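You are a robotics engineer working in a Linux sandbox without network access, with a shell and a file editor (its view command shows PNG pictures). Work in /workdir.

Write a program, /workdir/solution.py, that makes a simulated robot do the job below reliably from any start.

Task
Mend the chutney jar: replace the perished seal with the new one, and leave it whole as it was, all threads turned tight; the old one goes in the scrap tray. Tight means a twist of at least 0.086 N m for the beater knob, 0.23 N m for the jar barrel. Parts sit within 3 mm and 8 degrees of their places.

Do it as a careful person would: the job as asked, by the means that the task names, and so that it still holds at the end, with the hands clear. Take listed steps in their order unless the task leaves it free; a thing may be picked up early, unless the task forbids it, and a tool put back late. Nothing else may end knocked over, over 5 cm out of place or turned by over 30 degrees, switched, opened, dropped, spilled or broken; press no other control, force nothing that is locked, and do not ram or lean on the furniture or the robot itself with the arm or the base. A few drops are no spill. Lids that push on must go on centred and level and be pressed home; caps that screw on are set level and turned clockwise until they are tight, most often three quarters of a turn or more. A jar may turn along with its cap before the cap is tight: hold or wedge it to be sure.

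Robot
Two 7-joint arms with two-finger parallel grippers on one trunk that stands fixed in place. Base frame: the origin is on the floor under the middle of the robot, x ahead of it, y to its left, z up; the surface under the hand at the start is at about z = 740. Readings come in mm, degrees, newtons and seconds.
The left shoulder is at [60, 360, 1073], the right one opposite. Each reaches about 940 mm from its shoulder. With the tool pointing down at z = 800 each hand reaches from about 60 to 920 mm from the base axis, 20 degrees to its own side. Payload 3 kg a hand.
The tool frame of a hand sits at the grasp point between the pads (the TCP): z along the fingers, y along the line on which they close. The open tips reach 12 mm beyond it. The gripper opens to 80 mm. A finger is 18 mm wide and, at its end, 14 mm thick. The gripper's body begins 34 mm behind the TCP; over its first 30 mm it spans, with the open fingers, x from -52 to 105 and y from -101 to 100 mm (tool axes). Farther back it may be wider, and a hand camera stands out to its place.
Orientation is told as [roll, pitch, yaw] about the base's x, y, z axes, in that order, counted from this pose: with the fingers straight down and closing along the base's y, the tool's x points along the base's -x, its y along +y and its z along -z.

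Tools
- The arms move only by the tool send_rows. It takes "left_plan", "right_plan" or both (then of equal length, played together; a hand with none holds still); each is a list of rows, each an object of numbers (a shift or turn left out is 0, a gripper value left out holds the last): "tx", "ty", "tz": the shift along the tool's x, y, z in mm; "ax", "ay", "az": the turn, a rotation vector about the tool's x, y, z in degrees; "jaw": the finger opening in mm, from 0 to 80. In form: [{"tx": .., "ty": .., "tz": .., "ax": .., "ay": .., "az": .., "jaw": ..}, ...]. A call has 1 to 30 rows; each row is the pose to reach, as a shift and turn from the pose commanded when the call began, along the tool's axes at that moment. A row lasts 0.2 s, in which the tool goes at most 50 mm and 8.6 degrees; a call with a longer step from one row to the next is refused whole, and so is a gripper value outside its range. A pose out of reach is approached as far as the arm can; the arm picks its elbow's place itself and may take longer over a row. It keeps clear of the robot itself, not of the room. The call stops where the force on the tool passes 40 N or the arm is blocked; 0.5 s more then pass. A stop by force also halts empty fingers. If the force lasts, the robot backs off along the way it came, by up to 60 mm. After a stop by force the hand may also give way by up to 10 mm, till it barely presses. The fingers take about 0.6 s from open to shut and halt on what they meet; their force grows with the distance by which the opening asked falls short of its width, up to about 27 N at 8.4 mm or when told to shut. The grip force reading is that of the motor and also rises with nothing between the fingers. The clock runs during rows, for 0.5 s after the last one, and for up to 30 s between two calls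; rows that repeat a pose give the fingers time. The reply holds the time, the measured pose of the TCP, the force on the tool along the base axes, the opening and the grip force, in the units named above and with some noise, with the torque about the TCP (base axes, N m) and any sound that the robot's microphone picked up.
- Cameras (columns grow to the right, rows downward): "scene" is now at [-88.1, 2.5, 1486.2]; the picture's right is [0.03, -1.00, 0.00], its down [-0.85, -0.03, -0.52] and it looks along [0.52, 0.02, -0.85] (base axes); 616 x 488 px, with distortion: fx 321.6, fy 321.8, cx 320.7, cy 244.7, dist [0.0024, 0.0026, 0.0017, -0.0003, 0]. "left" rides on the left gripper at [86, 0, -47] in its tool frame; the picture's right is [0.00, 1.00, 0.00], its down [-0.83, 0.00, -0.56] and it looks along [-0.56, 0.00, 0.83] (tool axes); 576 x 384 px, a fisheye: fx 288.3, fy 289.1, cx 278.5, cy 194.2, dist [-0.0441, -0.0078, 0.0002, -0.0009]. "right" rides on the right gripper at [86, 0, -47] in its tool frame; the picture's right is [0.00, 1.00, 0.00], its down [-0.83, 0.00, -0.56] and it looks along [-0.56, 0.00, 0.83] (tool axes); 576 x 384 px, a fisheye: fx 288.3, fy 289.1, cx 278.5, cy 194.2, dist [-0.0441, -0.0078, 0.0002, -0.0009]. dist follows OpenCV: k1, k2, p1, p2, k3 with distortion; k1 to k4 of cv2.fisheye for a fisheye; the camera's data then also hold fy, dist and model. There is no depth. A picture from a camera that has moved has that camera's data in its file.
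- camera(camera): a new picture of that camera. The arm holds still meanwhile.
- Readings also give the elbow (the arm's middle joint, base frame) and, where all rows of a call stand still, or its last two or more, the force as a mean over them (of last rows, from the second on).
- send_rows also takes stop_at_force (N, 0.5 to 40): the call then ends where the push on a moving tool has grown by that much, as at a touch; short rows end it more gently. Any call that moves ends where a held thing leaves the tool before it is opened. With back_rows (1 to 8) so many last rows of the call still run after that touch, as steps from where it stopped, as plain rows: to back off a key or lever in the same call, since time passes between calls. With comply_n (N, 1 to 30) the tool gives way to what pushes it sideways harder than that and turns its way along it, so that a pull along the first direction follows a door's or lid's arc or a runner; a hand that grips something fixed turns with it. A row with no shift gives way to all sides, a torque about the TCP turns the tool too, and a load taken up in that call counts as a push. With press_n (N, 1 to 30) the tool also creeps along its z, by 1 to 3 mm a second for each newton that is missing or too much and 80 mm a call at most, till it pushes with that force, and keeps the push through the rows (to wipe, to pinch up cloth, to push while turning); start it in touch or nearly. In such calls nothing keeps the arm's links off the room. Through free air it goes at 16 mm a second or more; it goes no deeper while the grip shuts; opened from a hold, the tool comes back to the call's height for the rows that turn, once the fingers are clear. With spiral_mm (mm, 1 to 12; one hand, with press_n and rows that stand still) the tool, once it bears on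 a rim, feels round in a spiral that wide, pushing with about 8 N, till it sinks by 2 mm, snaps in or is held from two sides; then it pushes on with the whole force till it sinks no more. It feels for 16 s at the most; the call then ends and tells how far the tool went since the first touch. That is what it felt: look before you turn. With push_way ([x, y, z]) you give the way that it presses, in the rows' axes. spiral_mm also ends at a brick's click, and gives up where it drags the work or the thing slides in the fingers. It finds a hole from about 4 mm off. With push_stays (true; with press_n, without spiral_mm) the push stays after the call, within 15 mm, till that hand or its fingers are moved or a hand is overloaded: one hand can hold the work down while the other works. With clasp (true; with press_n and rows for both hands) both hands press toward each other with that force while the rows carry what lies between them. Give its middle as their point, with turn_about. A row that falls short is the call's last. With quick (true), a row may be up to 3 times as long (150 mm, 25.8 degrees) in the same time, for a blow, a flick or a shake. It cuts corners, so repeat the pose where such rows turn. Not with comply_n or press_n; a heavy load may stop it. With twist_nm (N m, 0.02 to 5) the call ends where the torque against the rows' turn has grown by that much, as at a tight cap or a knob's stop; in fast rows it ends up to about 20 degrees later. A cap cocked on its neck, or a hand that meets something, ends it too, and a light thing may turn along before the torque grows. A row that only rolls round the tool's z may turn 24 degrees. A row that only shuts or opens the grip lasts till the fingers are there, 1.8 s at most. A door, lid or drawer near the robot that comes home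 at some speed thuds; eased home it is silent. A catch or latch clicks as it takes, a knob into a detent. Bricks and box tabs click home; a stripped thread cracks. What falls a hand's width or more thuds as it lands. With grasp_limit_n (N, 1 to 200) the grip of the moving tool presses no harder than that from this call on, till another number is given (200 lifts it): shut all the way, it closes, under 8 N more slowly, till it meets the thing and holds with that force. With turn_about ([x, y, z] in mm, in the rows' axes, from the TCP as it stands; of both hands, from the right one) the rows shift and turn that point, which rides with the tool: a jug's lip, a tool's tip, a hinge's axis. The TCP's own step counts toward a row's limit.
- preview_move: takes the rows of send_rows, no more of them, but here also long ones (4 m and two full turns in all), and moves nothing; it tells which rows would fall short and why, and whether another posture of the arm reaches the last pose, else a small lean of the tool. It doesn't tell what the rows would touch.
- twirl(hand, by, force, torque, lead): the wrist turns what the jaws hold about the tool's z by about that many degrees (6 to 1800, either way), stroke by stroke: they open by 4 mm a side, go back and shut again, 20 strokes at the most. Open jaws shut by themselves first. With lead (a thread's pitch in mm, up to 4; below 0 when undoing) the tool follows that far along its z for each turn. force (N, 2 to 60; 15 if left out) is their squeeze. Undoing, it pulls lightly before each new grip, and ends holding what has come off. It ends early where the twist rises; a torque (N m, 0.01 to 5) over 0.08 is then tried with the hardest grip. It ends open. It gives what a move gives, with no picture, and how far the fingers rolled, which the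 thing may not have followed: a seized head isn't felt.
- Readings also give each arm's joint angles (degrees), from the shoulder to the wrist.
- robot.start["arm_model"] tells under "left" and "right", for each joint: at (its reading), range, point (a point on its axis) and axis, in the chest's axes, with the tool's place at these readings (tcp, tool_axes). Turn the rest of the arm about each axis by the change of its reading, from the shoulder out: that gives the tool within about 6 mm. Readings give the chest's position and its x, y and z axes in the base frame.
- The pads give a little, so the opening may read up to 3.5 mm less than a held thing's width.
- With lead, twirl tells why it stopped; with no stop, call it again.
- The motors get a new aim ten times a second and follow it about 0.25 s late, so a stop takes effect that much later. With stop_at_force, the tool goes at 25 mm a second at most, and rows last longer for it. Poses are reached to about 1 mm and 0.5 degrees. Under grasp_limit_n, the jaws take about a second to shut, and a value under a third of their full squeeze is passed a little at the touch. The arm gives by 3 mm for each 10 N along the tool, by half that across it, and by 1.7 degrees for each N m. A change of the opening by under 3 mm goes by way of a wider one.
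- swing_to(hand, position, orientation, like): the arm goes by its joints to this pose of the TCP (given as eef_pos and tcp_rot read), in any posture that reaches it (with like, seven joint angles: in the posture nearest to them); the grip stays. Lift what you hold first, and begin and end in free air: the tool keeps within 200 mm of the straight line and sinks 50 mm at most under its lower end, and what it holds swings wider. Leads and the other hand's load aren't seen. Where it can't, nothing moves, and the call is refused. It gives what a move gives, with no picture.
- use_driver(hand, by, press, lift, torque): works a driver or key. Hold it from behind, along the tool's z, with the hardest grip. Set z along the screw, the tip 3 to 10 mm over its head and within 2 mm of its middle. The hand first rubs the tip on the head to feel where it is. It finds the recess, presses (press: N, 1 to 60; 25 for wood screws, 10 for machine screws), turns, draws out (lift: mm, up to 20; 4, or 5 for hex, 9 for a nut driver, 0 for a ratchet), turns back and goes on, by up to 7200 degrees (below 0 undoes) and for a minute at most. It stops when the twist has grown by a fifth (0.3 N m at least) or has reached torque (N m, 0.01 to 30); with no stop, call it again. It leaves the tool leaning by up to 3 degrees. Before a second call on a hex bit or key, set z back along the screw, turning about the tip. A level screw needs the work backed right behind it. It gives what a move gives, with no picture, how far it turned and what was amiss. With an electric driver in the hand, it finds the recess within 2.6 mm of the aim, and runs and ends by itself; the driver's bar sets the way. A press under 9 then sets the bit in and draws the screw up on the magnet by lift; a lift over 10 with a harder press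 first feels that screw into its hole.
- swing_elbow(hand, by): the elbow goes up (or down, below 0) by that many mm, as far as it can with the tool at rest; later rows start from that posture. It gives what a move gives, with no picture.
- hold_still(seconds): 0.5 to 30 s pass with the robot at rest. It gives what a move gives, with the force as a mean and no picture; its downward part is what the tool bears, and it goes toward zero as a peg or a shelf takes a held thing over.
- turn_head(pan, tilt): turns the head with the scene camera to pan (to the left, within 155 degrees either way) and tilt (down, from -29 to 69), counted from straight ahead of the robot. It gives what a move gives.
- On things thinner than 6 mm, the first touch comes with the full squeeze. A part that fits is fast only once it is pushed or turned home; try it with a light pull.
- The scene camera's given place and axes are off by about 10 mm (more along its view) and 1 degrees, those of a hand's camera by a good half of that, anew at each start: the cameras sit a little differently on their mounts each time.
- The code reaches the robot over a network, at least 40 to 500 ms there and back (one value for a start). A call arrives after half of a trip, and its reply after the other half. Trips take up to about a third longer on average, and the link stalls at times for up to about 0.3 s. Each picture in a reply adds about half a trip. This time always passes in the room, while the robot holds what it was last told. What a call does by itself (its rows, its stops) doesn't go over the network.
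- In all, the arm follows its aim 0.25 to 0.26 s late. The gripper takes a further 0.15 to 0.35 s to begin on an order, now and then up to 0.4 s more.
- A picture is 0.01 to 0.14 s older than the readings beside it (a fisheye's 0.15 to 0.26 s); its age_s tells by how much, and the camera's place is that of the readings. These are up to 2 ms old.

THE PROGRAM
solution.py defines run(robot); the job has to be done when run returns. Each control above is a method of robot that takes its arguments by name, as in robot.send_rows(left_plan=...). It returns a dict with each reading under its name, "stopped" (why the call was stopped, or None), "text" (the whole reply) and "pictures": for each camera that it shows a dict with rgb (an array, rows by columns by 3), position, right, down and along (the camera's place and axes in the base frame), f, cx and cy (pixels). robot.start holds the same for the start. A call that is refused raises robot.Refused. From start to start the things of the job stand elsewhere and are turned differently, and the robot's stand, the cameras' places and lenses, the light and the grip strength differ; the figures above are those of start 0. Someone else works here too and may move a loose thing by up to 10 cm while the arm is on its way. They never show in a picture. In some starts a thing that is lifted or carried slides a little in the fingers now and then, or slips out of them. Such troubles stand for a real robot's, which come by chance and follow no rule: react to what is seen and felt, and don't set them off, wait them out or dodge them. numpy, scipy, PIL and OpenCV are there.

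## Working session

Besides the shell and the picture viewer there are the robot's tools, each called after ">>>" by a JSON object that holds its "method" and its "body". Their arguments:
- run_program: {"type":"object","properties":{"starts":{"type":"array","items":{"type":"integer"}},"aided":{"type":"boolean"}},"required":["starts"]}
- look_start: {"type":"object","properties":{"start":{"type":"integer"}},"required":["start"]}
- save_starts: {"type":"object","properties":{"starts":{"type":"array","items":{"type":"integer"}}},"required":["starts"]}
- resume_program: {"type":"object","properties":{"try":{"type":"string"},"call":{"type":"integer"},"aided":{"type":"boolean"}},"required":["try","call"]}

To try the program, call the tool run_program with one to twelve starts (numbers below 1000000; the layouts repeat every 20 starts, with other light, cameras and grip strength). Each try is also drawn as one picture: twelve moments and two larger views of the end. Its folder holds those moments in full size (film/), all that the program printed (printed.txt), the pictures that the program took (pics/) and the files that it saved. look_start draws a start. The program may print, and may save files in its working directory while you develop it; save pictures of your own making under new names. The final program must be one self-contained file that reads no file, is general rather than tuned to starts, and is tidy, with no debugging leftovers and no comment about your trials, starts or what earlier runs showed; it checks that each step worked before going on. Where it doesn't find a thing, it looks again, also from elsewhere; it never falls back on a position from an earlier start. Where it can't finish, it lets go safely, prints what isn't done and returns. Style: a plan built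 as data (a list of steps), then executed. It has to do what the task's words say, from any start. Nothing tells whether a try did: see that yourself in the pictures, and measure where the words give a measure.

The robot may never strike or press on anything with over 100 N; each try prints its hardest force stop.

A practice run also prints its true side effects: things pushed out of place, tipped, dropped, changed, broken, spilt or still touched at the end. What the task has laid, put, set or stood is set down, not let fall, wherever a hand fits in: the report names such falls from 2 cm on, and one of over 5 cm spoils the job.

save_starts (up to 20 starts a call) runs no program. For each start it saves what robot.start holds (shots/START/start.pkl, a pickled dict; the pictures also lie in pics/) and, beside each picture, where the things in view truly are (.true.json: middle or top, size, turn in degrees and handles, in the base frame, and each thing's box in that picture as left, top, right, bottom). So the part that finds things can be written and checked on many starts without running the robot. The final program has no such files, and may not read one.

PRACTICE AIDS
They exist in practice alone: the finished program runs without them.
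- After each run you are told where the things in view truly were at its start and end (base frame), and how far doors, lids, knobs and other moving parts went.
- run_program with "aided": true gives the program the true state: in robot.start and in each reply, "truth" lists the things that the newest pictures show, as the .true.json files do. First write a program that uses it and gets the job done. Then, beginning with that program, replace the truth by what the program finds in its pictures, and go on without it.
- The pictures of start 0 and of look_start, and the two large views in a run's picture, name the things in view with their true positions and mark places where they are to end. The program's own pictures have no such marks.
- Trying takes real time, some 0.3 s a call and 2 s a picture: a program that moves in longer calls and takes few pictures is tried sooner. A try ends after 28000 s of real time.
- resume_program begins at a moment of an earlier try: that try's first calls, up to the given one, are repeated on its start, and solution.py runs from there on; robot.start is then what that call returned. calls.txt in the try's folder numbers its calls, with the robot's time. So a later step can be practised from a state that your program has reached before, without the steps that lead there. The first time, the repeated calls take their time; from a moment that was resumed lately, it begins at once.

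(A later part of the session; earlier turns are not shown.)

```bash
cd /workdir && sed -n 330,700p dev/sol.py
```

```text
    def sideways(self):
        return abs(self.aim[4]) > 20

    @property
    def mid_yaw(self):
        """The yaw at which the last joint is in the middle of its range."""
        return self.aim[5] - self.side * (45 + self.read("joint angles")[6])

    def span(self, xy):
        return apart(xy, self.shoulder)

    def reaches(self, xy):
        return self.span(xy) <= REACH

    def within_reach(self, xy):
        return self.shoulder + (xy[:2] - self.shoulder) * min(1, REACH / self.span(xy))

    def line(self, goal, count, hold=0, jaw=None, **options):
        """Move straight to a pose in so many rows; tells whether it got there."""
        start = self.aim
        poses = [start + (goal - start) * min(i / count, 1) for i in range(1, count + hold + 1)]
        for first in range(0, len(poses), 30):
            chunk, axes, rows = poses[first:first + 30], tool_axes(self.aim), []
            for pose in chunk:
                turn = Rotation.from_matrix(axes.T @ tool_axes(pose)).as_rotvec(degrees=True)
                row = dict(zip(("tx", "ty", "tz", "ax", "ay", "az"), map(float, [*(pose - self.aim)[:3] @ axes, *turn])))
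                rows.append(row if jaw is None else {**row, "jaw": float(jaw)})
            self.reply = self.robot.send_rows(**{f"{self.hand}_plan": rows}, **options)
            self.aim, stopped = chunk[-1], self.reply["stopped"] or ""
            short = bool(stopped) or "out of reach" in self.reply["text"]
            if row := re.search(r"row (\d+)", stopped):
                self.aim = chunk[min(int(row[1]), len(chunk)) - 1]
            if "row's line" in stopped:
                way = (goal - start) / (np.linalg.norm(goal - start) + 1e-9)
                self.aim = start + way * (way @ (self.pose - start))
            elif short:
                self.aim = self.pose
            if self.holds and self.width < self.holds.width / 2:
                self.lost, self.holds = self.holds, None
                raise Trouble(f"the {self.lost.name} slipped out of the {self.hand} hand")
            if short:
                return False
        return True

    def go(self, xy=None, z=None, yaw=None, step=40, turn=24, **options):
        """Move by so many mm and degrees a row at most; a yaw also points the fingers straight down."""
        goal = self.aim.copy()
        if xy is not None:
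            goal[:2] = xy[:2]
        if z is not None:
            goal[2] = z
        if yaw is not None:
            goal[3:] = 0, 0, yaw
        way, angle = np.linalg.norm((goal - self.aim).reshape(2, 3), axis=1)
        count = int(np.ceil(max(1, way / step, angle / (turn if angle > 30 else min(turn, 8)))))
        if angle > 8 * count:
            options["quick"] = True
        return self.line(goal, count, **options) or abs(self.pose - goal).max() < 1.5

    def move(self, *where, **options):
        if not self.go(*where, **options):
            raise Trouble(f"the {self.hand} hand did not get through: {self.reply['stopped'] or 'out of reach'}")

    def settle(self, xy, z, **options):
        """Ease into a place, then take out what the readings show to be off."""
        goal = np.r_[xy[:2], z, 0, 0, self.aim[5]]
        if abs(goal - self.aim).max() > 0.1:
            self.move(xy, z, goal[5], step=1.5, **options)
        for _ in range(3):
            miss = self.pose - goal
            if abs(miss / (1, 1, 2, 1.5, 1.5, 4)).max() < 0.45:
                break
            self.aim = goal + 0.7 * miss
            self.line(goal, 1, hold=1)

    def touch(self, lowest, force=2.5, step=1):
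        """Lower the hand until something bears it; gives the height reached."""
        self.go(z=lowest, step=step, stop_at_force=force)
        return self.pose[2]

    def jaw(self, width):
        if width:
            self.holds = None
        self.line(self.aim, 1, jaw=width)
        return self.width

    def borne(self):
        """The weight that hangs on the hand."""
        self.line(self.aim, 5)
        return -self.read("mean force")[2]

    def swing(self, pose, like):
        self.reply = self.robot.swing_to(hand=self.hand, position=pose[:3].tolist(), orientation=pose[3:].tolist(), like=like)
        self.aim = pose.copy()
        if self.reply["stopped"]:
            self.aim = self.pose
            raise Trouble(f"the {self.hand} arm did not get through: {self.reply['stopped']}")

    def withdraw(self):
        if abs(self.aim - self.home).max() < 5:
            return
        if self.sideways:
            self.go(self.aim[:3] - 80 * tool_axes(self.aim)[:, 2], self.aim[2] + 10, step=20)
            self.go(z=self.aim[2] + 70)
        elif self.aim[2] < 980:
            self.go(z=980)
        self.swing(self.home, UPRIGHT)

    def look(self):
        return View(self.robot.camera(camera=self.hand)["pictures"][self.hand], self.aim, self.mount)


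# ---------------------------------------------------------------- the job

class Job:
    """What is known of the bench, and the steps of the plan.  A step that failed can be run again."""

    def __init__(self, robot):
        self.robot = robot
        self.left, self.right = Arm(robot, "left", (380, 560)), Arm(robot, "right", (420, -330))
        self.arms = [self.right, self.left]     # the first does the work at the jar
        self.table = self.leaflet = self.jar = self.tray = self.board = self.beater_yaw = None
        self.loose = {}                         # the parts that lie about, with the middles of their undersides
        self.on_jar = {part: part.seat for part in (LID, BARREL, KNOB, BEATER, BRASS, NYLON, OLD)}
        self.shunned = []                       # places on the table that a hand did not get to
        self.setbacks = 0                       # in the present step

    # ---- getting about

    def use(self, arm):
        for other in self.arms:
            if other is not arm:
                other.withdraw()
        return arm

    def share_work(self, reach):
        """Hand the work at the jar to the other arm if the jar is farther than that and the other is nearer."""
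        if self.arms[0].span(self.jar) > max(reach, self.arms[1].span(self.jar)):
            self.arms.reverse()

    def level(self, arm):
        """The height at which the hand and its load pass over everything."""
        top = max([TABLE + BARREL.height] + [part.rest + part.height for part in self.on_jar])
        return top + 8 + (arm.holds.grip if arm.holds else FINGER_TIP + 8)

    def travel(self, arm, xy, yaw):
        if apart(arm.aim, xy) > 12 or abs(arm.aim[5] - yaw) > 15:
            if arm.aim[2] < self.level(arm) - 1:
                arm.move(z=self.level(arm), step=25)
            if abs(arm.aim[5]) > 70:    # a wound-up wrist pushes the elbow outward
                arm.move(yaw=0)
            arm.move(xy, min(arm.aim[2], 940), yaw, step=25 if arm.holds else 40)

    def obstacles(self, but):
        """Upright cylinders: middle, radius and top."""
        things = [(self.jar, 64, HOLDER_PLATE), (self.jar, 48, HOLDER_RIM), (self.jar, 34, FOOT_TOP),
                  (self.jar, 20 if BEATER in self.on_jar else 10, 835), (self.tray, 60, TRAY_RIM), (self.board, 55, 762)]
        things += [(self.jar, 35, self.on_jar[BARREL] + BARREL.height)] if BARREL in self.on_jar else []
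        things += [(place, part.radius, place[2] + part.height) for part, place in self.loose.items() if part is not but]
        return things + [(point, 10, 1000) for point in MAP[self.leaflet & ~ndimage.binary_erosion(self.leaflet)][::3]]

    def free_yaw(self, arm, part, place, yaws=None):
        """A yaw at which the fingers and the gripper's body clear what stands around a place."""
        def room(yaw):
            gaps = [15]
            for middle, radius, top in self.obstacles(part):
                x, y = heading([yaw, yaw + 90]) @ (middle[:2] - place[:2])
                if top > z + 28:
                    gaps.append(np.hypot(max(abs(x + 26.5) - 78.5, 0), max(abs(y) - 101, 0)) - radius)
                elif top > z - FINGER_TIP and apart(middle, place) > radius:
                    gaps.append(np.hypot(max(abs(x) - 9, 0), max(abs(y) - opening(part) / 2 - 18, 0)) - radius)
            return min(gaps)

        z = place[2] + part.grip
        rooms = {yaw: room(yaw) for yaw in yaws or -arm.side * np.array([0, 30, -25, 60, 90, -60, 120, -90, 150, 180])}
        best = [yaw for yaw in rooms if rooms[yaw] > max(rooms.values()) - 4]
        return best[self.setbacks // 2 * 3 % len(best)]

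    def free_spot(self, part, arms):
        """A place on the bare table for a part: near the jar, with room for the hand and nothing under the way there."""
        def gap(mask):
            return ndimage.distance_transform_edt(~mask) * MAP_STEP if mask.any() else np.full(mask.shape, 999.0)

        def from_path(place):
            way = MAP - self.jar
            share = (way @ (place[:2] - self.jar) / (apart(way, (0, 0)) ** 2 + 1)).clip(0, 1)
            return apart(self.jar + share[..., None] * way, place)

        tall = part is BARREL
        # Each want is a map of distances, the least of them that will do and the one that is wished for.
        wants = [(gap(~self.table), part.radius + 20, part.radius + 45), (gap(self.leaflet), 120, 170),
                 (gap(~ndimage.binary_fill_holes(self.table)), part.radius + 30, 100),
                 (apart(MAP, self.jar), 180 if tall else 120 + part.radius, 320 if tall else 0)]
        for place in (self.tray, self.board):
            wants += [(apart(MAP, place), 160 if tall else 90 + part.radius, 200 if tall else 0),
                      (from_path(place), 0, 60 + part.radius)]
        wants += [(apart(MAP, place), 70, 0) for place in self.shunned]
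        for other, place in self.loose.items():
            least = 160 if BARREL in (part, other) else 35 + part.radius + other.radius
            wants += [(apart(MAP, place), least, 200 if BARREL in (part, other) else least + 20),
                      (from_path(place), 0, 10 + part.radius + other.radius)]
        for arm in arms:
            idle = self.left if arm is self.right else self.right
            wants += [(REACH - arm.span(MAP), 10, 85)] * 4
            wants += [(arm.span(MAP), 330, 400), (apart(MAP, idle.home), 260, 320)]
            wants += [(idle.span(MAP), 0, REACH + 100)] if tall else []
            outward = arm.side * MAP[..., 1]    # the right elbow needs room from the wall at the bench's end
            wants.append((outward[self.table].max() - outward, 290 if arm is self.right else 100, 340))
        cost = apart(MAP, self.jar) + sum(np.where(room < least, 1e6, 0) + 3 * (wanted - room).clip(0)
                                          for room, least, wanted in wants)
        require(cost.min() < 1e6, f"there is no room for the {part.name}")
        return at_height(MAP.reshape(-1, 2)[cost.argmin()], TABLE)

    # ---- finding things

    def find(self, arm, name, spot, guess, stance):
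        """Look from over a thing until it is seen to stay put; gives its place and the last view.

        spot(view, guess, span) gives a place or None; stance(guess) gives the hand's height and yaw.
        A place beyond this arm's reach is given at once.
        """
        for _ in range(8):
            height, yaw = stance(guess)
            self.travel(arm, arm.within_reach(guess), yaw)
            arm.move(arm.within_reach(guess), height, step=15, hold=2)
            view = arm.look()
            place = spot(view, guess, 8)
            if place is None:
                place = spot(view, guess, 110)
            if place is None:
                place, view = self.look_around(arm, name, spot, guess)
            if np.linalg.norm(place - guess) < 2.5 or arm.span(place) > REACH + 25:
                return place, view
            guess = place
        raise Trouble(f"the {name} does not stay put")

    def look_around(self, arm, name, spot, guess):
        """Search from higher up and from several sides."""
        for shift, yaw in ((0, 0), (0, 90), (0, 160), *((120 * heading(angle), 0) for angle in (90, 180, 270, 0))):
            xy = arm.within_reach(guess[:2] + shift)
            if self.leaflet.any() and apart(MAP[self.leaflet], xy).min() < 110:
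                continue
            arm.move(z=max(self.level(arm), 890))
            if arm.go(xy, yaw=-arm.side * yaw, hold=2, jaw=None if arm.holds else 80):
                view = arm.look()
                place = spot(view, at_height(xy, guess[2]), 130)
                if place is not None:
                    return place, view
        raise Trouble(f"the {name} is nowhere to be seen")

    def find_jar(self, arm, yaw=0):
        """Measure the jar's axis on what is uppermost; gives the view."""
        if LID in self.on_jar:
            shape, base, height = LID_SHAPE, self.on_jar[LID], 935
        elif BARREL in self.on_jar:
            shape, base, height = NEAR_RIM_SHAPE if arm.holds else BARREL_SHAPE, self.on_jar[BARREL], 925
        else:
            shape, base, height = FOOT_SHAPE, FOOT_RING, self.level(arm) + (50 if arm.holds is BARREL else 4)
        place, view = self.find(arm, "jar", lambda view, guess, span: trusted(view.search(shape, guess, span), shape, span),
                                at_height(self.jar, base), lambda _: (height, yaw))
        self.jar = place[:2]
        return view

    def find_part(self, arm, part):
        """Measure a loose part's place; where it has gone, search all that it could lie on.  Gives the view."""
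        def search(view, guess, span):
            def likely(place):
                return apart(taken, place).min() > 10 and (tint is None or view.tinted(place, shape[0].height, tint))

            shape, tint = (SCRAPPED_SHAPE, None) if (part, guess[2]) == (OLD, TRAY_FLOOR) else (part.shape, part.tint)
            return view.search(shape, guess, span, likely)

        def spot(view, guess, span):
            hits = [search(view, guess, span)]
            if span > 20:
                hits += [search(view, at_height(middle, z), radius) for middle, radius, z in [(guess, span, TABLE), *ledges]
                         if z != guess[2] and apart(middle, guess) < span + radius]
            return trusted(max(hits, key=lambda hit: hit[1]), part.shape, span)

        def stance(guess):
            heights = [top + 18 if apart(middle, guess) < radius + 60 else top - 30
                       for middle, radius, top in self.obstacles(part) if top < 900 and apart(middle, guess) < radius + 150]
            return max(heights + [guess[2] + part.height + 55]), self.free_yaw(arm, part, guess)

        taken = [self.jar] + [place[:2] for other, place in self.loose.items() if other is not part]
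        ledges = [(self.tray, 60, TRAY_FLOOR), (self.board, 60, SPARE_SEAT), (self.jar, 65, HOLDER_PLATE), (self.jar, 35, FOOT_TOP)]
        self.loose[part], view = self.find(arm, part.name, spot, self.loose[part], stance)
        if (part, self.loose[part][2]) == (NEW, SPARE_SEAT):
            self.board = self.loose[part][:2]
        return view

    def find_tray(self, arm):
        def spot(view, guess, span):
            place, score = spot_tray(view, guess, span)
            if score > 0.7:
                return guess if apart(place, guess) < 5 else place

        self.tray, _ = self.find(arm, "scrap tray", spot, self.tray, lambda _: (875, 0))

    # ---- handling parts

    def grasp(self, arm, part, place, yaw):
        """Close on a part whose underside is at a place; tells whether the fingers are on it."""
        self.travel(arm, place, yaw)
        if abs(arm.width - opening(part)) > 3:
            arm.jaw(opening(part))
        if apart(arm.aim, place) > 3 or abs(arm.aim[5] - yaw) > 1:
            arm.move(place, yaw=yaw)
        if not arm.go(place, place[2] + part.grip + 4, step=5, stop_at_force=5):
            return False
        arm.settle(place, place[2] + part.grip, stop_at_force=5)
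        arm.jaw(0)
        arm.off_centre = (arm.pose[:2] - place[:2]) @ heading(arm.aim[5])
        return abs(arm.width - part.width) < 2

    def grasp_on_jar(self, arm, part, height, yaw=0):
        return self.grasp(arm, part, at_height(self.jar, height), self.beater_yaw if part is BEATER else yaw)

    def raise_off_jar(self, arm, part):
        arm.holds = part
        self.on_jar.pop(part, None)
        arm.move(z=max(arm.aim[2] + 4, part.rim + part.grip + 4), step=4, stop_at_force=8)

    def set_down(self, arm, place):
        """Lower the held part until it is borne, which is early if it has slid in the fingers, and let go."""
        part = arm.holds
        self.travel(arm, place, self.free_yaw(arm, part, place))
        rest = place[2] + part.grip
        if arm.go(place, rest + 11, step=5, stop_at_force=5) and arm.touch(rest - 6) > rest + 2:
            arm.touch(rest - 6)
        require(rest - 5 < arm.pose[2] < place[2] + part.height + FINGER_TIP + 1, f"the {part.name} cannot be set down here")
        self.loose[part] = at_height(arm.pose, place[2])
        arm.jaw(opening(part))
        arm.move(z=place[2] + part.height + 30, step=15)

    def park(self, arm, users=()):
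        self.shunned.append(self.free_spot(arm.holds, {arm, *users}))
        self.set_down(arm, self.shunned[-1])
        self.shunned.pop()

    def fetch(self, part, goal, users):
        """Pick a loose part up, if need be handing it over by way of the table; gives the arm that holds it."""
        users = [arm for arm in users if arm.reaches(goal)] or [min(users, key=lambda arm: arm.span(goal))]
        for _ in range(5):
            nearest = min(self.arms, key=lambda arm: arm.span(self.loose[part]))
            arm = self.use(next((arm for arm in users if arm.reaches(self.loose[part])), nearest))
            view, place = self.find_part(arm, part), self.loose[part]
            if not arm.reaches(place) and arm is not min(self.arms, key=lambda arm: arm.span(place)):
                continue
            yaw = self.free_yaw(arm, part, place, self.between_arms(arm, view, place) if part is BEATER else None)
            require(self.grasp(arm, part, place, yaw), f"the fingers missed the {part.name}")
            arm.holds = part
            del self.loose[part]
            arm.move(z=arm.aim[2] + 12, step=4, stop_at_force=8)
            if arm in users:
                return arm
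            self.park(arm, users[:1])
        raise Trouble(f"the {part.name} is out of reach")

    @staticmethod
    def between_arms(arm, view, place):
        """The yaws that put the fingers between the beater's arms."""
        yaw = (arm.side * (beater_angle(view, place) + 45) + 60) % 90 - 60
        return [arm.side * yaw, arm.side * (yaw - 90)]

    def offer(self, arm, part):
        """Feel a held part into its place on the jar, trying around the axis where it lands on the rim."""
        above, inside = part.rim + part.grip + 2.5, part.rim + part.grip - 2.4
        centre = self.jar + arm.off_centre * heading(arm.aim[5])
        self.travel(arm, centre, arm.aim[5])
        arm.move(centre, above + 10, step=6, stop_at_force=4)
```

```bash
cd /workdir && sed -n 700,1100p dev/sol.py
```

```text
        arm.move(centre, above + 10, step=6, stop_at_force=4)
        for shift in [0, *nudges(0.9, 1.8)]:
            arm.settle(centre + shift, above, stop_at_force=3)
            if arm.touch(inside - 2, step=0.7) < inside:
                return
            arm.move(z=above, step=2)
        raise Trouble(f"the {part.name} does not go into its place")

    def bring(self, part):
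        """Set a loose part on the jar and keep hold of it; gives the arm."""
        arm = self.fetch(part, self.jar, self.arms if part is NEW else self.arms[:1])
        self.find_jar(arm, self.beater_yaw if part is BEATER else 0)
        self.offer(arm, part)
        rest, centre = part.rest + part.grip, arm.pose[:2]
        for shift in nudges(0.6, 1.1):
            if arm.pose[2] < rest + 7 or arm.touch(rest + 3, force=6, step=3) < rest + 7:
                break
            arm.go(centre + shift)
        if arm.touch(rest - 5) > rest + 1.5:
            arm.touch(rest - 5, force=6)
        require(abs(arm.pose[2] - rest) < 2.2, f"the {part.name} stops {arm.pose[2] - rest:.0f} mm off its place")
        arm.holds, self.on_jar[part] = None, part.rest
        return arm

    def take_hold(self, part):
        """Get hold of a part on the jar, bringing it there if need be; gives the arm."""
        if part not in self.on_jar:
            return self.bring(part)
        arm = self.use(self.arms[0])
        view = self.find_jar(arm)
        if part is BEATER:
            self.beater_yaw = self.between_arms(arm, view, at_height(self.jar, part.seat))[0]
        require(self.grasp_on_jar(arm, part, self.on_jar[part]), f"the fingers missed the {part.name}")
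        return arm

    def release(self, arm, part):
        arm.jaw(opening(part))
        arm.move(z=self.level(arm), step=15)

    def regrip(self, arm, part, yaw):
        arm.jaw(opening(part))
        arm.move(self.jar, self.on_jar[part] + part.grip, yaw)
        arm.settle(self.jar, arm.aim[2])
        require(abs(arm.jaw(0) - part.width) < 2.5, f"the fingers missed the {part.name}")

    @staticmethod
    def comes_free(arm, part):
        """Lift a threaded part little by little and weigh it; it is lowered again if the thread has it."""
        start = arm.aim[2]
        for lift in (4, 7):
            arm.move(z=start + lift, step=2)
            if arm.borne() > part.thread.weight:
                arm.move(z=start, step=2)
                return False
        return True

    @staticmethod
    def tighten(arm, thread):
        """Turn on in small steps until the twist stands; gives the highest mean of three steps."""
        twists, best = [0, 0], 0
        while len(twists) < 16 and best < thread.tight and abs(arm.aim[5] - arm.mid_yaw) < 150:
            arm.go(yaw=arm.aim[5] - thread.creep)
            twists.append(arm.read("wrist_torque")[2])
            best = max(best, np.mean(twists[-3:]))
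            if len(twists) > 7 and best < thread.snug / 2 or twists[-1] > 1.5 * thread.tight:
                return max(best, twists[-1])
        return best

    def top_of(self, arm, part):
        """Feel how high the top of a part on the jar is."""
        top = part.seat + part.height + FINGER_TIP
        arm.move(self.jar + (part is BARREL) * 33 * heading(arm.aim[5] + 90), top + 12, jaw=0, step=8, hold=2)
        felt = arm.touch(top - 4) - FINGER_TIP
        arm.move(z=self.level(arm), step=15)
        return felt

    # ---- the steps

    def survey(self):
        """Map the bench with the scene camera."""
        self.clear_off()
        for pan in (None, 0, 20, -20):
            if pan is not None:
                self.robot.turn_head(pan=pan, tilt=48)
            view = View(self.robot.camera(camera="scene")["pictures"]["scene"], (640, 0))
            self.table, self.leaflet = map_table(view)
            jar, tray, board = map_things(view, self.table)
            if all(place is not None for place in (jar, tray, board)):
                break
        else:
            raise Trouble("the jar, the tray and the spares board are not all in view")
        self.jar, self.tray, self.board = jar, at_height(tray, TRAY_FLOOR), board
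        self.share_work(REACH - 25)

    def calibrate(self):
        """Learn from the lid how each hand's camera sits, and by how much the map is off."""
        if self.setbacks:
            self.survey()
        lid = at_height(self.jar, LID.seat)
        for arm in self.arms[::-1]:
            arm.mount = np.zeros(6)
            for yaw in (0, 60, -40):
                self.use(arm).move(arm.within_reach(lid), 1000, -arm.side * yaw, jaw=80, hold=3)
                seen, score = sight_lid(arm.look(), lid, 60 if yaw == 0 else 120)
                if score > 0.5:
                    break
            require(score > 0.5, "the jar is nowhere to be seen")
            lid, views = at_height(seen, LID.seat), []
            for z, yaw in ((1000, 0), (925, 50), (925, -40), (925, -130)):
                arm.move(arm.within_reach(lid), z, arm.side * yaw, step=20, hold=3)
                views.append(arm.look())
            arm.mount, lid, misfit = fit_mount(views, lid)
            require(misfit < 60, f"the {arm.hand} camera's views of the lid disagree")
        require(apart(lid, self.jar) < 45 or self.setbacks, "the jar is not where the map has it")
        shift = lid[:2] - self.jar
        self.jar, self.board, self.tray[:2] = lid[:2], self.board + shift, self.tray[:2] + shift
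        self.table, self.leaflet = (ndimage.shift(mask, shift / MAP_STEP, order=0) for mask in (self.table, self.leaflet))
        self.loose[NEW] = at_height(self.board, SPARE_SEAT)

    def pull_off(self, part):
        """Pull the lid off while the other hand holds the barrel from the side."""
        if part in self.loose:
            return
        arm, helper = self.arms
        self.find_jar(self.use(arm))
        way = self.jar - helper.shoulder
        bearing = -helper.side * min(abs(np.degrees(np.arctan2(way[1], way[0]))) + 32, 70 if helper is self.left else 85)
        hold = np.r_[self.jar, 811, 0, 82, bearing + 180]
        back = np.r_[-tool_axes(hold)[:, 2], 0, 0, 0]
        arm.move(self.jar, 935, bearing + 180 * helper.side, jaw=opening(part))
        helper.jaw(80)
        helper.swing(hold + 100 * back + (0, 0, 70, 0, 0, 0), SIDEWAYS)
        for distance, step in ((80, 30), (10, 5)):
            helper.move(hold + distance * back, (hold + distance * back)[2], step=step, stop_at_force=8)
        require(abs(helper.jaw(0) - BARREL.width) < 4, "the fingers missed the barrel")
        require(self.grasp_on_jar(arm, part, part.seat, arm.aim[5]), "the fingers missed the lid")
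        arm.move(z=arm.aim[2] + 12, step=2)
        require(abs(arm.width - part.width) < 2 and arm.borne() < 2, "the lid did not come off")
        self.raise_off_jar(arm, part)
        helper.jaw(80)
        helper.withdraw()
        self.park(arm)

    def unscrew(self, part):
        """Undo a thread until only the part's own weight hangs on the hand, and park the part."""
        if part in self.loose:
            return
        arm, thread = self.use(self.arms[0]), part.thread
        self.find_jar(arm)
        first = arm.mid_yaw - STROKE / 2
        require(self.grasp_on_jar(arm, part, self.on_jar[part], first), f"the fingers missed the {part.name}")
        for _ in range(2 * thread.strokes):
            height = min(self.on_jar[part] + thread.lead * STROKE / 360, part.rest + 1)
            arm.move(yaw=first + 8)
            arm.move(z=height + part.grip, yaw=first + STROKE)
            self.on_jar[part] = height
            if height > part.rest + 0.5 and self.comes_free(arm, part):
                self.raise_off_jar(arm, part)
                return self.park(arm)
            self.regrip(arm, part, first)
        raise Trouble(f"the {part.name} does not come off its thread")

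    def lift_off(self, part):
        """Draw a part off the spindle and park it."""
        if part not in self.loose:
            arm = self.take_hold(part)
            self.raise_off_jar(arm, part)
            self.park(arm)

    def scrap(self, part):
        """Lay the perished seal in the scrap tray and see that it lies there."""
        if part in self.on_jar:
            arm = self.take_hold(part)
            self.raise_off_jar(arm, part)
            if not arm.reaches(self.tray):
                self.park(arm, self.arms)
        if part in self.loose:
            arm = self.fetch(part, self.tray, self.arms)
        self.find_tray(arm)
        self.set_down(arm, self.tray)
        self.find_part(arm, part)
        require(self.loose[part][2] == TRAY_FLOOR, f"the {part.name} is not in the tray")

    def slide_on(self, part):
        """Put a part on the spindle; it is felt to lie at its height."""
        if part not in self.on_jar:
            self.release(self.bring(part), part)

    def screw_on(self, part):
        """Run a part down its thread, tighten it and feel that its top is at its height."""
        arm, thread = self.take_hold(part), part.thread
        first, advance = arm.mid_yaw + STROKE / 2, thread.lead * STROKE / 360
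        for _ in range(2 * thread.strokes):
            self.regrip(arm, part, first)
            gentle = self.on_jar[part] - 2 * advance < part.seat
            arm.go(z=arm.aim[2] - advance - 0.3, yaw=first - STROKE, turn=12 if gentle else 24, twist_nm=thread.snug)
            self.on_jar[part] = max(part.seat, self.on_jar[part] - advance * (first - arm.aim[5]) / STROKE)
            if arm.reply["stopped"] and self.tighten(arm, thread) > thread.enough:
                self.release(arm, part)
                self.on_jar[part] = self.top_of(arm, part) - part.height
                if abs(self.on_jar[part] - part.seat) < 2:
                    self.on_jar[part] = part.seat
                    return
                break
        else:
            self.release(arm, part)
        self.unscrew(part)
        raise Trouble(f"the {part.name} did not get tight on its seat")

    def press_on(self, part):
        """Press the lid home and see that it sits level at its height."""
        arm = self.take_hold(part)
        arm.touch(part.seat + part.grip - 9, force=18)
        self.release(arm, part)
        arm.move(self.jar, 935, hold=3)
        place, score = arm.look().refine(LID_SHAPE, at_height(self.jar, part.seat), 3)
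        require(score > 0.6 and abs(place[2] - part.seat) < 1.2 and apart(place, self.jar) < 2.5, "the lid is not home")

    def clear_off(self):
        for arm in self.arms:
            arm.withdraw()

    # ---- troubles

    def recover(self):
        """Empty the hands, and park what they held or lost."""
        for arm in self.arms:
            part = arm.holds
            if part and part.thread and apart(arm.aim, self.jar) < 10 and not self.comes_free(arm, part):
                self.leave_on_thread(arm, part)
            elif part:
                arm.move(z=max(arm.aim[2], self.level(arm)), step=8)
            else:
                arm.jaw(80 if arm.sideways or arm.width > 60 else max(arm.width, 44))
        for arm in self.arms:
            if arm.sideways:
                arm.withdraw()
        for arm in self.arms:
            if arm.holds:
                self.park(arm)
            if arm.lost:
                self.retrieve(arm, arm.lost)
                arm.lost = None
        if self.jar is not None:
            self.share_work(REACH + 10)

    def retrieve(self, arm, part):
        """Pick up and park a part that slipped out of a hand; near the jar it may have fallen into its place."""
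        fell_from = self.loose.setdefault(part, at_height(arm.pose, TABLE))
        if apart(fell_from, self.jar) < 120 and arm.span(self.jar) < REACH + 25:
            for height in [SPINDLE_STEP] * (part.seat < SPINDLE_STEP and not part.thread) + [part.rest]:
                if self.grasp_on_jar(arm, part, height):
                    del self.loose[part]
                    if part.thread and not self.comes_free(arm, part):
                        return self.leave_on_thread(arm, part)
                    self.raise_off_jar(arm, part)
                    return self.park(arm)
                self.release(arm, part)
        self.park(self.fetch(part, fell_from, [arm]))

    def leave_on_thread(self, arm, part):
        """Start a part that has caught on its thread by a quarter turn, so that it can go on either way."""
        arm.touch(part.rest + part.grip - 4)
        self.on_jar[part] = part.rest
        self.regrip(arm, part, arm.mid_yaw)
        arm.move(yaw=arm.aim[5] - 90)
        self.release(arm, part)

    def give_up(self):
        """Set down whatever is still held, and take the hands away."""
        for arm in self.arms:
            if arm.holds:
                arm.touch(TABLE + arm.holds.grip - 6, step=3)
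            arm.jaw(80)
        self.clear_off()


PLAN = [
    (Job.survey,),
    (Job.calibrate,),
    (Job.pull_off, LID),
    (Job.unscrew, BARREL),
    (Job.unscrew, KNOB),
    (Job.lift_off, BEATER),
    (Job.lift_off, BRASS),
    (Job.lift_off, NYLON),
    (Job.scrap, OLD),
    (Job.slide_on, NEW),
    (Job.slide_on, NYLON),
    (Job.slide_on, BRASS),
    (Job.slide_on, BEATER),
    (Job.screw_on, KNOB),
    (Job.screw_on, BARREL),
    (Job.press_on, LID),
    (Job.clear_off,),
]
ATTEMPTS = 7


def describe(step):
    return " ".join([step[0].__name__.replace("_", " "), *(f"the {part.name}" for part in step[1:])])


def perform(job, action, *arguments):
    """Run a step, after a setback anew and with empty hands; tells whether it worked."""
    for job.setbacks in range(ATTEMPTS):
        try:
            if job.setbacks and action is not Job.give_up:
                job.recover()
            action(job, *arguments)
            return True
        except (Trouble, job.robot.Refused) as trouble:
            print(f"  {trouble}")
    return False


def run(robot):
    job = Job(robot)
    for index, step in enumerate(PLAN):
        print(describe(step))
        if not perform(job, *step):
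            perform(job, Job.give_up)
            print("Not done:", ", ".join(map(describe, PLAN[index:])))
            return
    print("The jar is mended.")
```

```bash
cd /workdir && cat dev/launch.py && ls runs | tail -3 && ls dev/opts.py; cat tmp/end.py | head -40
```

```text
import sys,time,traceback,os,functools
sys.path.insert(0,'/workdir/dev')
import numpy as np
import sol
from log import Log
np.set_printoptions(precision=2,suppress=True)
EXTRA=os.path.exists('/workdir/dev/EXTRA')
def hook(robot):
    sol.print=lambda *a:(robot.say('>>>',*a),robot.tr(),brief.append(' '.join(map(str,a))))
    J=sol.Job; init=J.__init__
    def __init__(s,r): init(s,r); robot.job=s
    J.__init__=__init__
    def wrap(cls,name,after):
        f=getattr(cls,name)
        @functools.wraps(f)
        def g(s,*a,**k):
            if name=='find': robot.tag=a[1].split()[-1] if 'washer' not in a[1] and 'seal' not in a[1] else a[1].split()[0]; robot.tag+='_held' if a[0].holds else ''
            r=f(s,*a,**k); after(s,a,r); return r
        setattr(cls,name,g)
    def found(s,a,r):
        robot.say('   FOUND',a[1],r[0]); arm=a[0]
        if EXTRA and not arm.holds and a[1]!='scrap tray' and (a[1]!='jar' or len(s.on_jar) in (7,6,5,1)):
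            y,z=arm.aim[5],arm.aim[2]; m=arm.mid_yaw
            for yy in (m+90,m-90):
                arm.go(z=max(z,840),yaw=yy); arm.go(z=z,hold=3); robot.tag='opp_'+a[1].split()[0]+str(len(s.on_jar)); arm.look()
            arm.go(z=max(z,840),yaw=y); arm.go(z=z)
    wrap(J,'find',found)
    tg=J.tighten
    def tighten(arm,thread):
        r=tg(arm,thread); robot.say('   TWIST',r); brief.append(f'  tw{r:.2f}'); return r
    J.tighten=staticmethod(tighten)
    wrap(J,'top_of',lambda s,a,r:robot.say('   TOP',a[1].name,r-a[1].seat-a[1].height))
    wrap(J,'offer',lambda s,a,r:robot.say('   OFFERED',a[1].name,a[0].aim[:2]-s.jar))
    wrap(J,'free_spot',lambda s,a,r:robot.say('   SPOT',a[0].name,r))
    wrap(J,'calibrate',lambda s,a,r:robot.say('   CAL',[(x.hand,x.mount) for x in s.arms],s.jar,s.tray,s.board))
    se=sol.View.search
    def search(v,shape,guess,span,*a):
        r=se(v,shape,guess,span,*a)
        if v.mount.any(): robot.say('   search',span,r[0],round(float(r[1]),2))
        return r
    sol.View.search=search
    fm=sol.fit_mount
    def fit_mount(*a): r=fm(*a); robot.say('   fit',*r); return r
    sol.fit_mount=fit_mount
brief=[]
def run(robot,main=None):
    t0=time.time(); robot=Log(robot); hook(robot)
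    if os.path.exists('/workdir/dev/opts.py'): exec(open('/workdir/dev/opts.py').read(),dict(globals(),robot=robot))
    try: (main or sol.run)(robot)
    except Exception: print(traceback.format_exc()[-900:]); robot.say(traceback.format_exc())
    out=[]
    for i,b in enumerate(brief):
        if b.startswith(' ') or i==len(brief)-1: out.append(b.strip()[:70])
    print('|'.join(out)[-600:],'; real min',round((time.time()-t0)/60))
030_start4
030_start5
030_start8
import re,glob,sys,numpy as np
WANT={'new seal':792,'nylon washer':800,'hrust washer':806,'wire beater':815,'beater knob':826,'jar barrel':822,'tney jar lid':879}
for d in sorted(sum((glob.glob('/workdir/runs/'+p+'_*') for p in sys.argv[1:]),[])):
    L=[l for l in open(d+'/log.txt') if 'TRUTH' in l]
    T={m[1].strip():(np.array(list(map(float,m[2].split(',')))),float(m[4])) for m in re.finditer(r'([a-z ]+)\[([-\d.,]+)\]y([-\d.]+)t([-\d.]+)',L[-1].replace('TRUTH',''))}
    print(d[14:],[f"{k[-6:]}:{T[k][0][2]-z:.0f},t{T[k][1]:.0f}" for k,z in WANT.items() if k in T and (T[k][0][2]!=z or T[k][1]>0)])ls: cannot access 'dev/opts.py': No such file or directory
```

>>> {"method": "run_program", "body": {"starts": [110,124,102,133,107,121,135,117,108,120], "aided": true}}

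```text
start 110: the program ran to its end; ended at 835 s after 550 calls; force stops 0; side effects: none; picture: runs/031_start110/film.png
truly, at the start (base frame, mm): jar holder middle [612.0, 9.0, 754.0], turned -116.0 degrees; jar foot middle [608.0, 11.0, 790.0], turned -116.0 degrees; new seal middle [634.0, 332.0, 760.0], turned -87.0 degrees; jar barrel middle [612.0, 9.0, 822.0], turned -116.0 degrees; chutney jar lid middle [612.0, 9.0, 879.0], turned -116.0 degrees; scrap top [697.0, -213.0, 744.0], turned -111.0 degrees; spares board middle [634.0, 332.0, 751.0], turned -87.0 degrees; scrap tray middle [697.0, -213.0, 751.0], turned -111.0 degrees; chutney jar leaflet middle [945.0, 306.0, 873.0], turned -79.0 degrees
truly, at the end (base frame, mm): jar holder middle [612.0, 8.0, 754.0], turned -115.0 degrees; jar foot middle [608.0, 10.0, 790.0], turned -116.0 degrees; new seal middle [612.0, 7.0, 792.0], turned -88.0 degrees; nylon washer middle [612.0, 7.0, 800.0], turned -133.0 degrees; thrust washer middle [611.0, 7.0, 806.0], turned -148.0 degrees; wire beater middle [611.0, 7.0, 815.0], turned -112.0 degrees; beater knob middle [612.0, 7.0, 826.0], turned -23.0 degrees; jar barrel middle [612.0, 7.0, 822.0], turned -111.0 degrees; chutney jar lid middle [612.0, 7.0, 879.0], turned 132.0 degrees; perished seal middle [696.0, -213.0, 748.0], turned -118.0 degrees; scrap top [697.0, -213.0, 744.0], turned -111.0 degrees
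tw0.14|the right hand did not get through: stopped in row 4 (right hand): the|tw0.38|The jar is mended. ; real min 15

start 124: the program ran to its end; ended at 864 s after 509 calls; force stops 0; side effects: none; picture: runs/031_start124/film.png
truly, at the start (base frame, mm): jar holder middle [726.0, -48.0, 754.0], turned -56.0 degrees; jar foot middle [722.0, -51.0, 790.0], turned -56.0 degrees; new seal middle [711.0, 297.0, 760.0], turned -91.0 degrees; jar barrel middle [726.0, -48.0, 822.0], turned -56.0 degrees; chutney jar lid middle [726.0, -48.0, 879.0], turned -56.0 degrees; scrap top [721.0, -268.0, 744.0], turned -118.0 degrees; spares board middle [711.0, 297.0, 751.0], turned -91.0 degrees; scrap tray middle [721.0, -268.0, 751.0], turned -118.0 degrees; chutney jar leaflet middle [971.0, 205.0, 873.0], turned -79.0 degrees
truly, at the end (base frame, mm): jar holder middle [726.0, -48.0, 754.0], turned -55.0 degrees; jar foot middle [722.0, -51.0, 790.0], turned -57.0 degrees; new seal middle [726.0, -48.0, 792.0], turned -93.0 degrees; jar barrel middle [726.0, -48.0, 822.0], turned -46.0 degrees; chutney jar lid middle [726.0, -48.0, 879.0], turned -172.0 degrees; perished seal middle [720.0, -269.0, 748.0], turned -54.0 degrees; scrap top [721.0, -268.0, 744.0], turned -118.0 degrees
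tw0.17|tw0.38|The jar is mended. ; real min 15

start 102: the program ran to its end; ended at 916 s after 613 calls; force stops 0; side effects: none; picture: runs/031_start102/film.png
truly, at the start (base frame, mm): jar holder middle [762.0, -70.0, 754.0], turned -35.0 degrees; jar foot middle [759.0, -74.0, 790.0], turned -35.0 degrees; new seal middle [726.0, 235.0, 760.0], turned -87.0 degrees; jar barrel middle [762.0, -70.0, 822.0], turned -35.0 degrees; chutney jar lid middle [762.0, -70.0, 879.0], turned -35.0 degrees; scrap top [719.0, -287.0, 744.0], turned -85.0 degrees; spares board middle [726.0, 235.0, 751.0], turned -87.0 degrees; scrap tray middle [719.0, -287.0, 751.0], turned -85.0 degrees
truly, at the end (base frame, mm): jar holder middle [762.0, -70.0, 754.0], turned -35.0 degrees; jar foot middle [759.0, -75.0, 790.0], turned -35.0 degrees; new seal middle [761.0, -71.0, 792.0], turned -90.0 degrees; nylon washer middle [762.0, -71.0, 800.0], turned -13.0 degrees; thrust washer middle [801.0, 119.0, 751.0], turned -141.0 degrees; wire beater middle [608.0, -89.0, 746.0], turned -45.0 degrees; beater knob middle [657.0, -153.0, 749.0], turned 109.0 degrees; jar barrel middle [587.0, -365.0, 784.0], turned 160.0 degrees; chutney jar lid middle [633.0, 15.0, 759.0], turned -151.0 degrees; perished seal middle [717.0, -287.0, 748.0], turned -57.0 degrees; scrap top [719.0, -287.0, 744.0], turned -85.0 degrees
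the perished seal slipped out of the right hand|the thrust washer slipped out of the right hand|the thrust washer is nowhere to be seen|the thrust washer is nowhere to be seen|the thrust washer is nowhere to be seen|the thrust washer is nowhere to be seen|the thrust washer is nowhere to be seen|the thrust washer is nowhere to be seen|Not done: slide on the thrust washer, slide on the beater, screw on th ; real min 13

start 133: the program ran to its end; ended at 842 s after 525 calls; force stops 0; side effects: none; picture: runs/031_start133/film.png
truly, at the start (base frame, mm): jar holder middle [412.0, 97.0, 754.0], turned -132.0 degrees; jar foot middle [408.0, 100.0, 790.0], turned -132.0 degrees; new seal middle [522.0, 406.0, 760.0], turned -103.0 degrees; jar barrel middle [412.0, 97.0, 822.0], turned -132.0 degrees; chutney jar lid middle [412.0, 97.0, 879.0], turned -132.0 degrees; scrap top [566.0, -132.0, 744.0], turned -92.0 degrees; spares board middle [522.0, 406.0, 751.0], turned -103.0 degrees; chutney jar leaflet middle [794.0, 310.0, 873.0], turned -95.0 degrees; scrap tray middle [566.0, -132.0, 751.0], turned -92.0 degrees
truly, at the end (base frame, mm): jar holder middle [412.0, 97.0, 754.0], turned -132.0 degrees; jar foot middle [408.0, 100.0, 790.0], turned -134.0 degrees; new seal middle [412.0, 97.0, 792.0], turned -105.0 degrees; nylon washer middle [412.0, 97.0, 800.0], turned -133.0 degrees; thrust washer middle [412.0, 97.0, 806.0], turned -133.0 degrees; wire beater middle [412.0, 97.0, 815.0], turned 136.0 degrees; beater knob middle [412.0, 97.0, 826.0], turned -73.0 degrees; jar barrel middle [412.0, 97.0, 822.0], turned -154.0 degrees; chutney jar lid middle [412.0, 97.0, 879.0], turned 117.0 degrees; perished seal middle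 [560.0, -131.0, 748.0], turned -129.0 degrees; scrap top [566.0, -131.0, 744.0], turned -92.0 degrees; spares board middle [522.0, 406.0, 751.0], turned -103.0 degrees; scrap tray middle [566.0, -131.0, 751.0], turned -92.0 degrees
tw0.16|tw0.39|The jar is mended. ; real min 17

start 107: the program ran to its end; ended at 1098 s after 583 calls; force stops 0; side effects: none; picture: runs/031_start107/film.png
truly, at the start (base frame, mm): jar holder middle [701.0, 121.0, 754.0], turned -123.0 degrees; jar foot middle [697.0, 124.0, 790.0], turned -123.0 degrees; new seal middle [716.0, 377.0, 760.0], turned -82.0 degrees; jar barrel middle [701.0, 121.0, 822.0], turned -123.0 degrees; chutney jar lid middle [701.0, 121.0, 879.0], turned -123.0 degrees; scrap top [677.0, -134.0, 744.0], turned -71.0 degrees; scrap tray middle [677.0, -134.0, 751.0], turned -71.0 degrees; spares board middle [716.0, 377.0, 751.0], turned -82.0 degrees
truly, at the end (base frame, mm): jar holder middle [700.0, 121.0, 754.0], turned -127.0 degrees; jar foot middle [697.0, 124.0, 790.0], turned -128.0 degrees; jar barrel middle [701.0, 121.0, 822.0], turned 30.0 degrees; chutney jar lid middle [701.0, 121.0, 879.0], turned -10.0 degrees; perished seal middle [677.0, -135.0, 748.0], turned -125.0 degrees; scrap top [677.0, -134.0, 744.0], turned -71.0 degrees
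the fingers missed the beater|the fingers missed the beater|tw0.15|tw0.40|The jar is mended. ; real min 21

start 121: the program ran to its end; ended at 895 s after 537 calls; force stops 0; side effects: none; picture: runs/031_start121/film.png
truly, at the start (base frame, mm): jar holder middle [600.0, 134.0, 754.0], turned -50.0 degrees; jar foot middle [596.0, 131.0, 790.0], turned -50.0 degrees; new seal middle [540.0, 417.0, 760.0], turned -92.0 degrees; jar barrel middle [600.0, 134.0, 822.0], turned -50.0 degrees; chutney jar lid middle [600.0, 134.0, 879.0], turned -50.0 degrees; scrap top [579.0, -172.0, 744.0], turned -126.0 degrees; spares board middle [540.0, 417.0, 751.0], turned -92.0 degrees; scrap tray middle [579.0, -172.0, 751.0], turned -126.0 degrees; chutney jar leaflet middle [830.0, 354.0, 873.0], turned -92.0 degrees
truly, at the end (base frame, mm): jar holder middle [600.0, 134.0, 754.0], turned -50.0 degrees; jar foot middle [596.0, 132.0, 790.0], turned -52.0 degrees; new seal middle [600.0, 135.0, 792.0], turned -94.0 degrees; nylon washer middle [600.0, 135.0, 800.0], turned -58.0 degrees; thrust washer middle [600.0, 135.0, 806.0], turned -58.0 degrees; beater knob middle [600.0, 135.0, 826.0], turned 36.0 degrees; jar barrel middle [600.0, 135.0, 822.0], turned -59.0 degrees; chutney jar lid middle [600.0, 135.0, 879.0], turned -171.0 degrees; perished seal middle [578.0, -170.0, 748.0], turned -51.0 degrees; scrap top [579.0, -172.0, 744.0], turned -126.0 degrees; spares board middle [540.0, 417.0, 751.0], turned -92.0 degrees; scrap tray middle [579.0, -172.0, 751.0], turned -126.0 degrees
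the nylon washer slipped out of the right hand|tw0.14|tw0.38|The jar is mended. ; real min 18

start 135: the program ran to its end; ended at 940 s after 520 calls; force stops 0; side effects: none; picture: runs/031_start135/film.png
truly, at the start (base frame, mm): jar holder middle [473.0, -5.0, 754.0], turned -150.0 degrees; jar foot middle [471.0, -1.0, 790.0], turned -150.0 degrees; new seal middle [605.0, 246.0, 760.0], turned -111.0 degrees; jar barrel middle [473.0, -5.0, 822.0], turned -150.0 degrees; chutney jar lid middle [473.0, -5.0, 879.0], turned -150.0 degrees; scrap top [592.0, -271.0, 744.0], turned -81.0 degrees; scrap tray middle [592.0, -271.0, 751.0], turned -81.0 degrees; spares board middle [605.0, 246.0, 751.0], turned -111.0 degrees
truly, at the end (base frame, mm): jar holder middle [473.0, -6.0, 754.0], turned -153.0 degrees; jar foot middle [471.0, -2.0, 790.0], turned -154.0 degrees; new seal middle [473.0, -6.0, 792.0], turned -116.0 degrees; nylon washer middle [473.0, -6.0, 800.0], turned -156.0 degrees; thrust washer middle [473.0, -6.0, 806.0], turned -157.0 degrees; wire beater middle [473.0, -6.0, 815.0], turned -161.0 degrees; beater knob middle [473.0, -6.0, 826.0], turned -78.0 degrees; jar barrel middle [473.0, -6.0, 822.0], turned -161.0 degrees; chutney jar lid middle [473.0, -6.0, 879.0], turned 100.0 degrees; perished seal middle [589.0, -274.0, 748.0], turned -173.0 degrees; scrap top [592.0, -271.0, 744.0], turned -81.0 degrees; scrap tray middle [592.0, -271.0, 751.0], turned -81.0 degrees
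the knob slipped out of the right hand|tw0.14|tw0.40|The jar is mended. ; real min 16

start 117: the program ran to its end; ended at 875 s after 544 calls; force stops 0; side effects: none; picture: runs/031_start117/film.png
truly, at the start (base frame, mm): jar holder middle [694.0, 79.0, 754.0], turned -127.0 degrees; jar foot middle [690.0, 82.0, 790.0], turned -127.0 degrees; new seal middle [682.0, 358.0, 760.0], turned -91.0 degrees; jar barrel middle [694.0, 79.0, 822.0], turned -127.0 degrees; chutney jar lid middle [694.0, 79.0, 879.0], turned -127.0 degrees; scrap top [691.0, -195.0, 744.0], turned -109.0 degrees; scrap tray middle [691.0, -195.0, 751.0], turned -109.0 degrees
truly, at the end (base frame, mm): jar holder middle [694.0, 79.0, 754.0], turned -127.0 degrees; jar foot middle [690.0, 82.0, 790.0], turned -129.0 degrees; jar barrel middle [694.0, 79.0, 822.0], turned 40.0 degrees; chutney jar lid middle [694.0, 79.0, 879.0], turned -13.0 degrees; perished seal middle [688.0, -194.0, 748.0], turned -125.0 degrees; scrap top [691.0, -195.0, 744.0], turned -109.0 degrees
tw0.14|tw0.38|The jar is mended. ; real min 16

start 108: the program ran to its end; ended at 570 s after 385 calls; force stops 0; side effects: none; picture: runs/031_start108/film.png
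truly, at the start (base frame, mm): jar holder middle [550.0, 73.0, 754.0], turned -109.0 degrees; jar foot middle [545.0, 74.0, 790.0], turned -109.0 degrees; new seal middle [570.0, 257.0, 760.0], turned -104.0 degrees; jar barrel middle [550.0, 73.0, 822.0], turned -109.0 degrees; chutney jar lid middle [550.0, 73.0, 879.0], turned -109.0 degrees; scrap top [608.0, -317.0, 744.0], turned -72.0 degrees; chutney jar leaflet middle [779.0, 261.0, 873.0], turned -81.0 degrees; spares board middle [570.0, 257.0, 751.0], turned -104.0 degrees; scrap tray middle [608.0, -317.0, 751.0], turned -72.0 degrees
truly, at the end (base frame, mm): jar holder middle [550.0, 73.0, 754.0], turned -109.0 degrees; jar foot middle [545.0, 76.0, 790.0], turned -109.0 degrees; new seal middle [570.0, 257.0, 760.0], turned -104.0 degrees; nylon washer middle [534.0, -141.0, 753.0], turned -43.0 degrees; thrust washer middle [405.0, 109.0, 743.0], turned -108.0 degrees; wire beater middle [428.0, -40.0, 746.0], turned -135.0 degrees; beater knob middle [441.0, 212.0, 749.0], turned 18.0 degrees; jar barrel middle [729.0, -192.0, 784.0], turned 62.0 degrees; chutney jar lid middle [490.0, -120.0, 759.0], turned 133.0 degrees; perished seal middle [550.0, 75.0, 792.0], turned -107.0 degrees; scrap top [608.0, -317.0, 744.0], turned -72.0 degrees; scrap tray middle [608.0, -317.0, 751.0], turned -72.0 degrees
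the nylon washer slipped out of the right hand|the nylon washer is nowhere to be seen|the nylon washer is nowhere to be seen|the nylon washer is nowhere to be seen|the nylon washer is nowhere to be seen|the nylon washer is nowhere to be seen|the nylon washer is nowhere to be seen|Not done: lift off the nylon washer, scrap the perished seal, slide on ; real min 9

start 120: the program ran to its end; ended at 1048 s after 626 calls; force stops 0; side effects: none; picture: runs/031_start120/film.png
truly, at the start (base frame, mm): jar holder middle [465.0, -62.0, 754.0], turned -64.0 degrees; jar foot middle [460.0, -64.0, 790.0], turned -64.0 degrees; new seal middle [555.0, 230.0, 760.0], turned -116.0 degrees; jar barrel middle [465.0, -62.0, 822.0], turned -64.0 degrees; chutney jar lid middle [465.0, -62.0, 879.0], turned -64.0 degrees; scrap top [646.0, -68.0, 744.0], turned -49.0 degrees; chutney jar leaflet middle [834.0, 222.0, 873.0], turned -91.0 degrees; spares board middle [555.0, 230.0, 751.0], turned -116.0 degrees; scrap tray middle [646.0, -68.0, 751.0], turned -49.0 degrees
truly, at the end (base frame, mm): jar holder middle [464.0, -62.0, 754.0], turned -63.0 degrees; jar foot middle [460.0, -64.0, 790.0], turned -65.0 degrees; jar barrel middle [464.0, -62.0, 822.0], turned -63.0 degrees; chutney jar lid middle [464.0, -62.0, 879.0], turned -159.0 degrees; perished seal middle [646.0, -69.0, 748.0], turned -62.0 degrees; scrap top [646.0, -68.0, 744.0], turned -49.0 degrees
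the beater slipped out of the right hand|the fingers missed the beater|the fingers missed the beater|the fingers missed the beater|the fingers missed the beater|tw0.15|tw0.41|The jar is mended. ; real min 20
```

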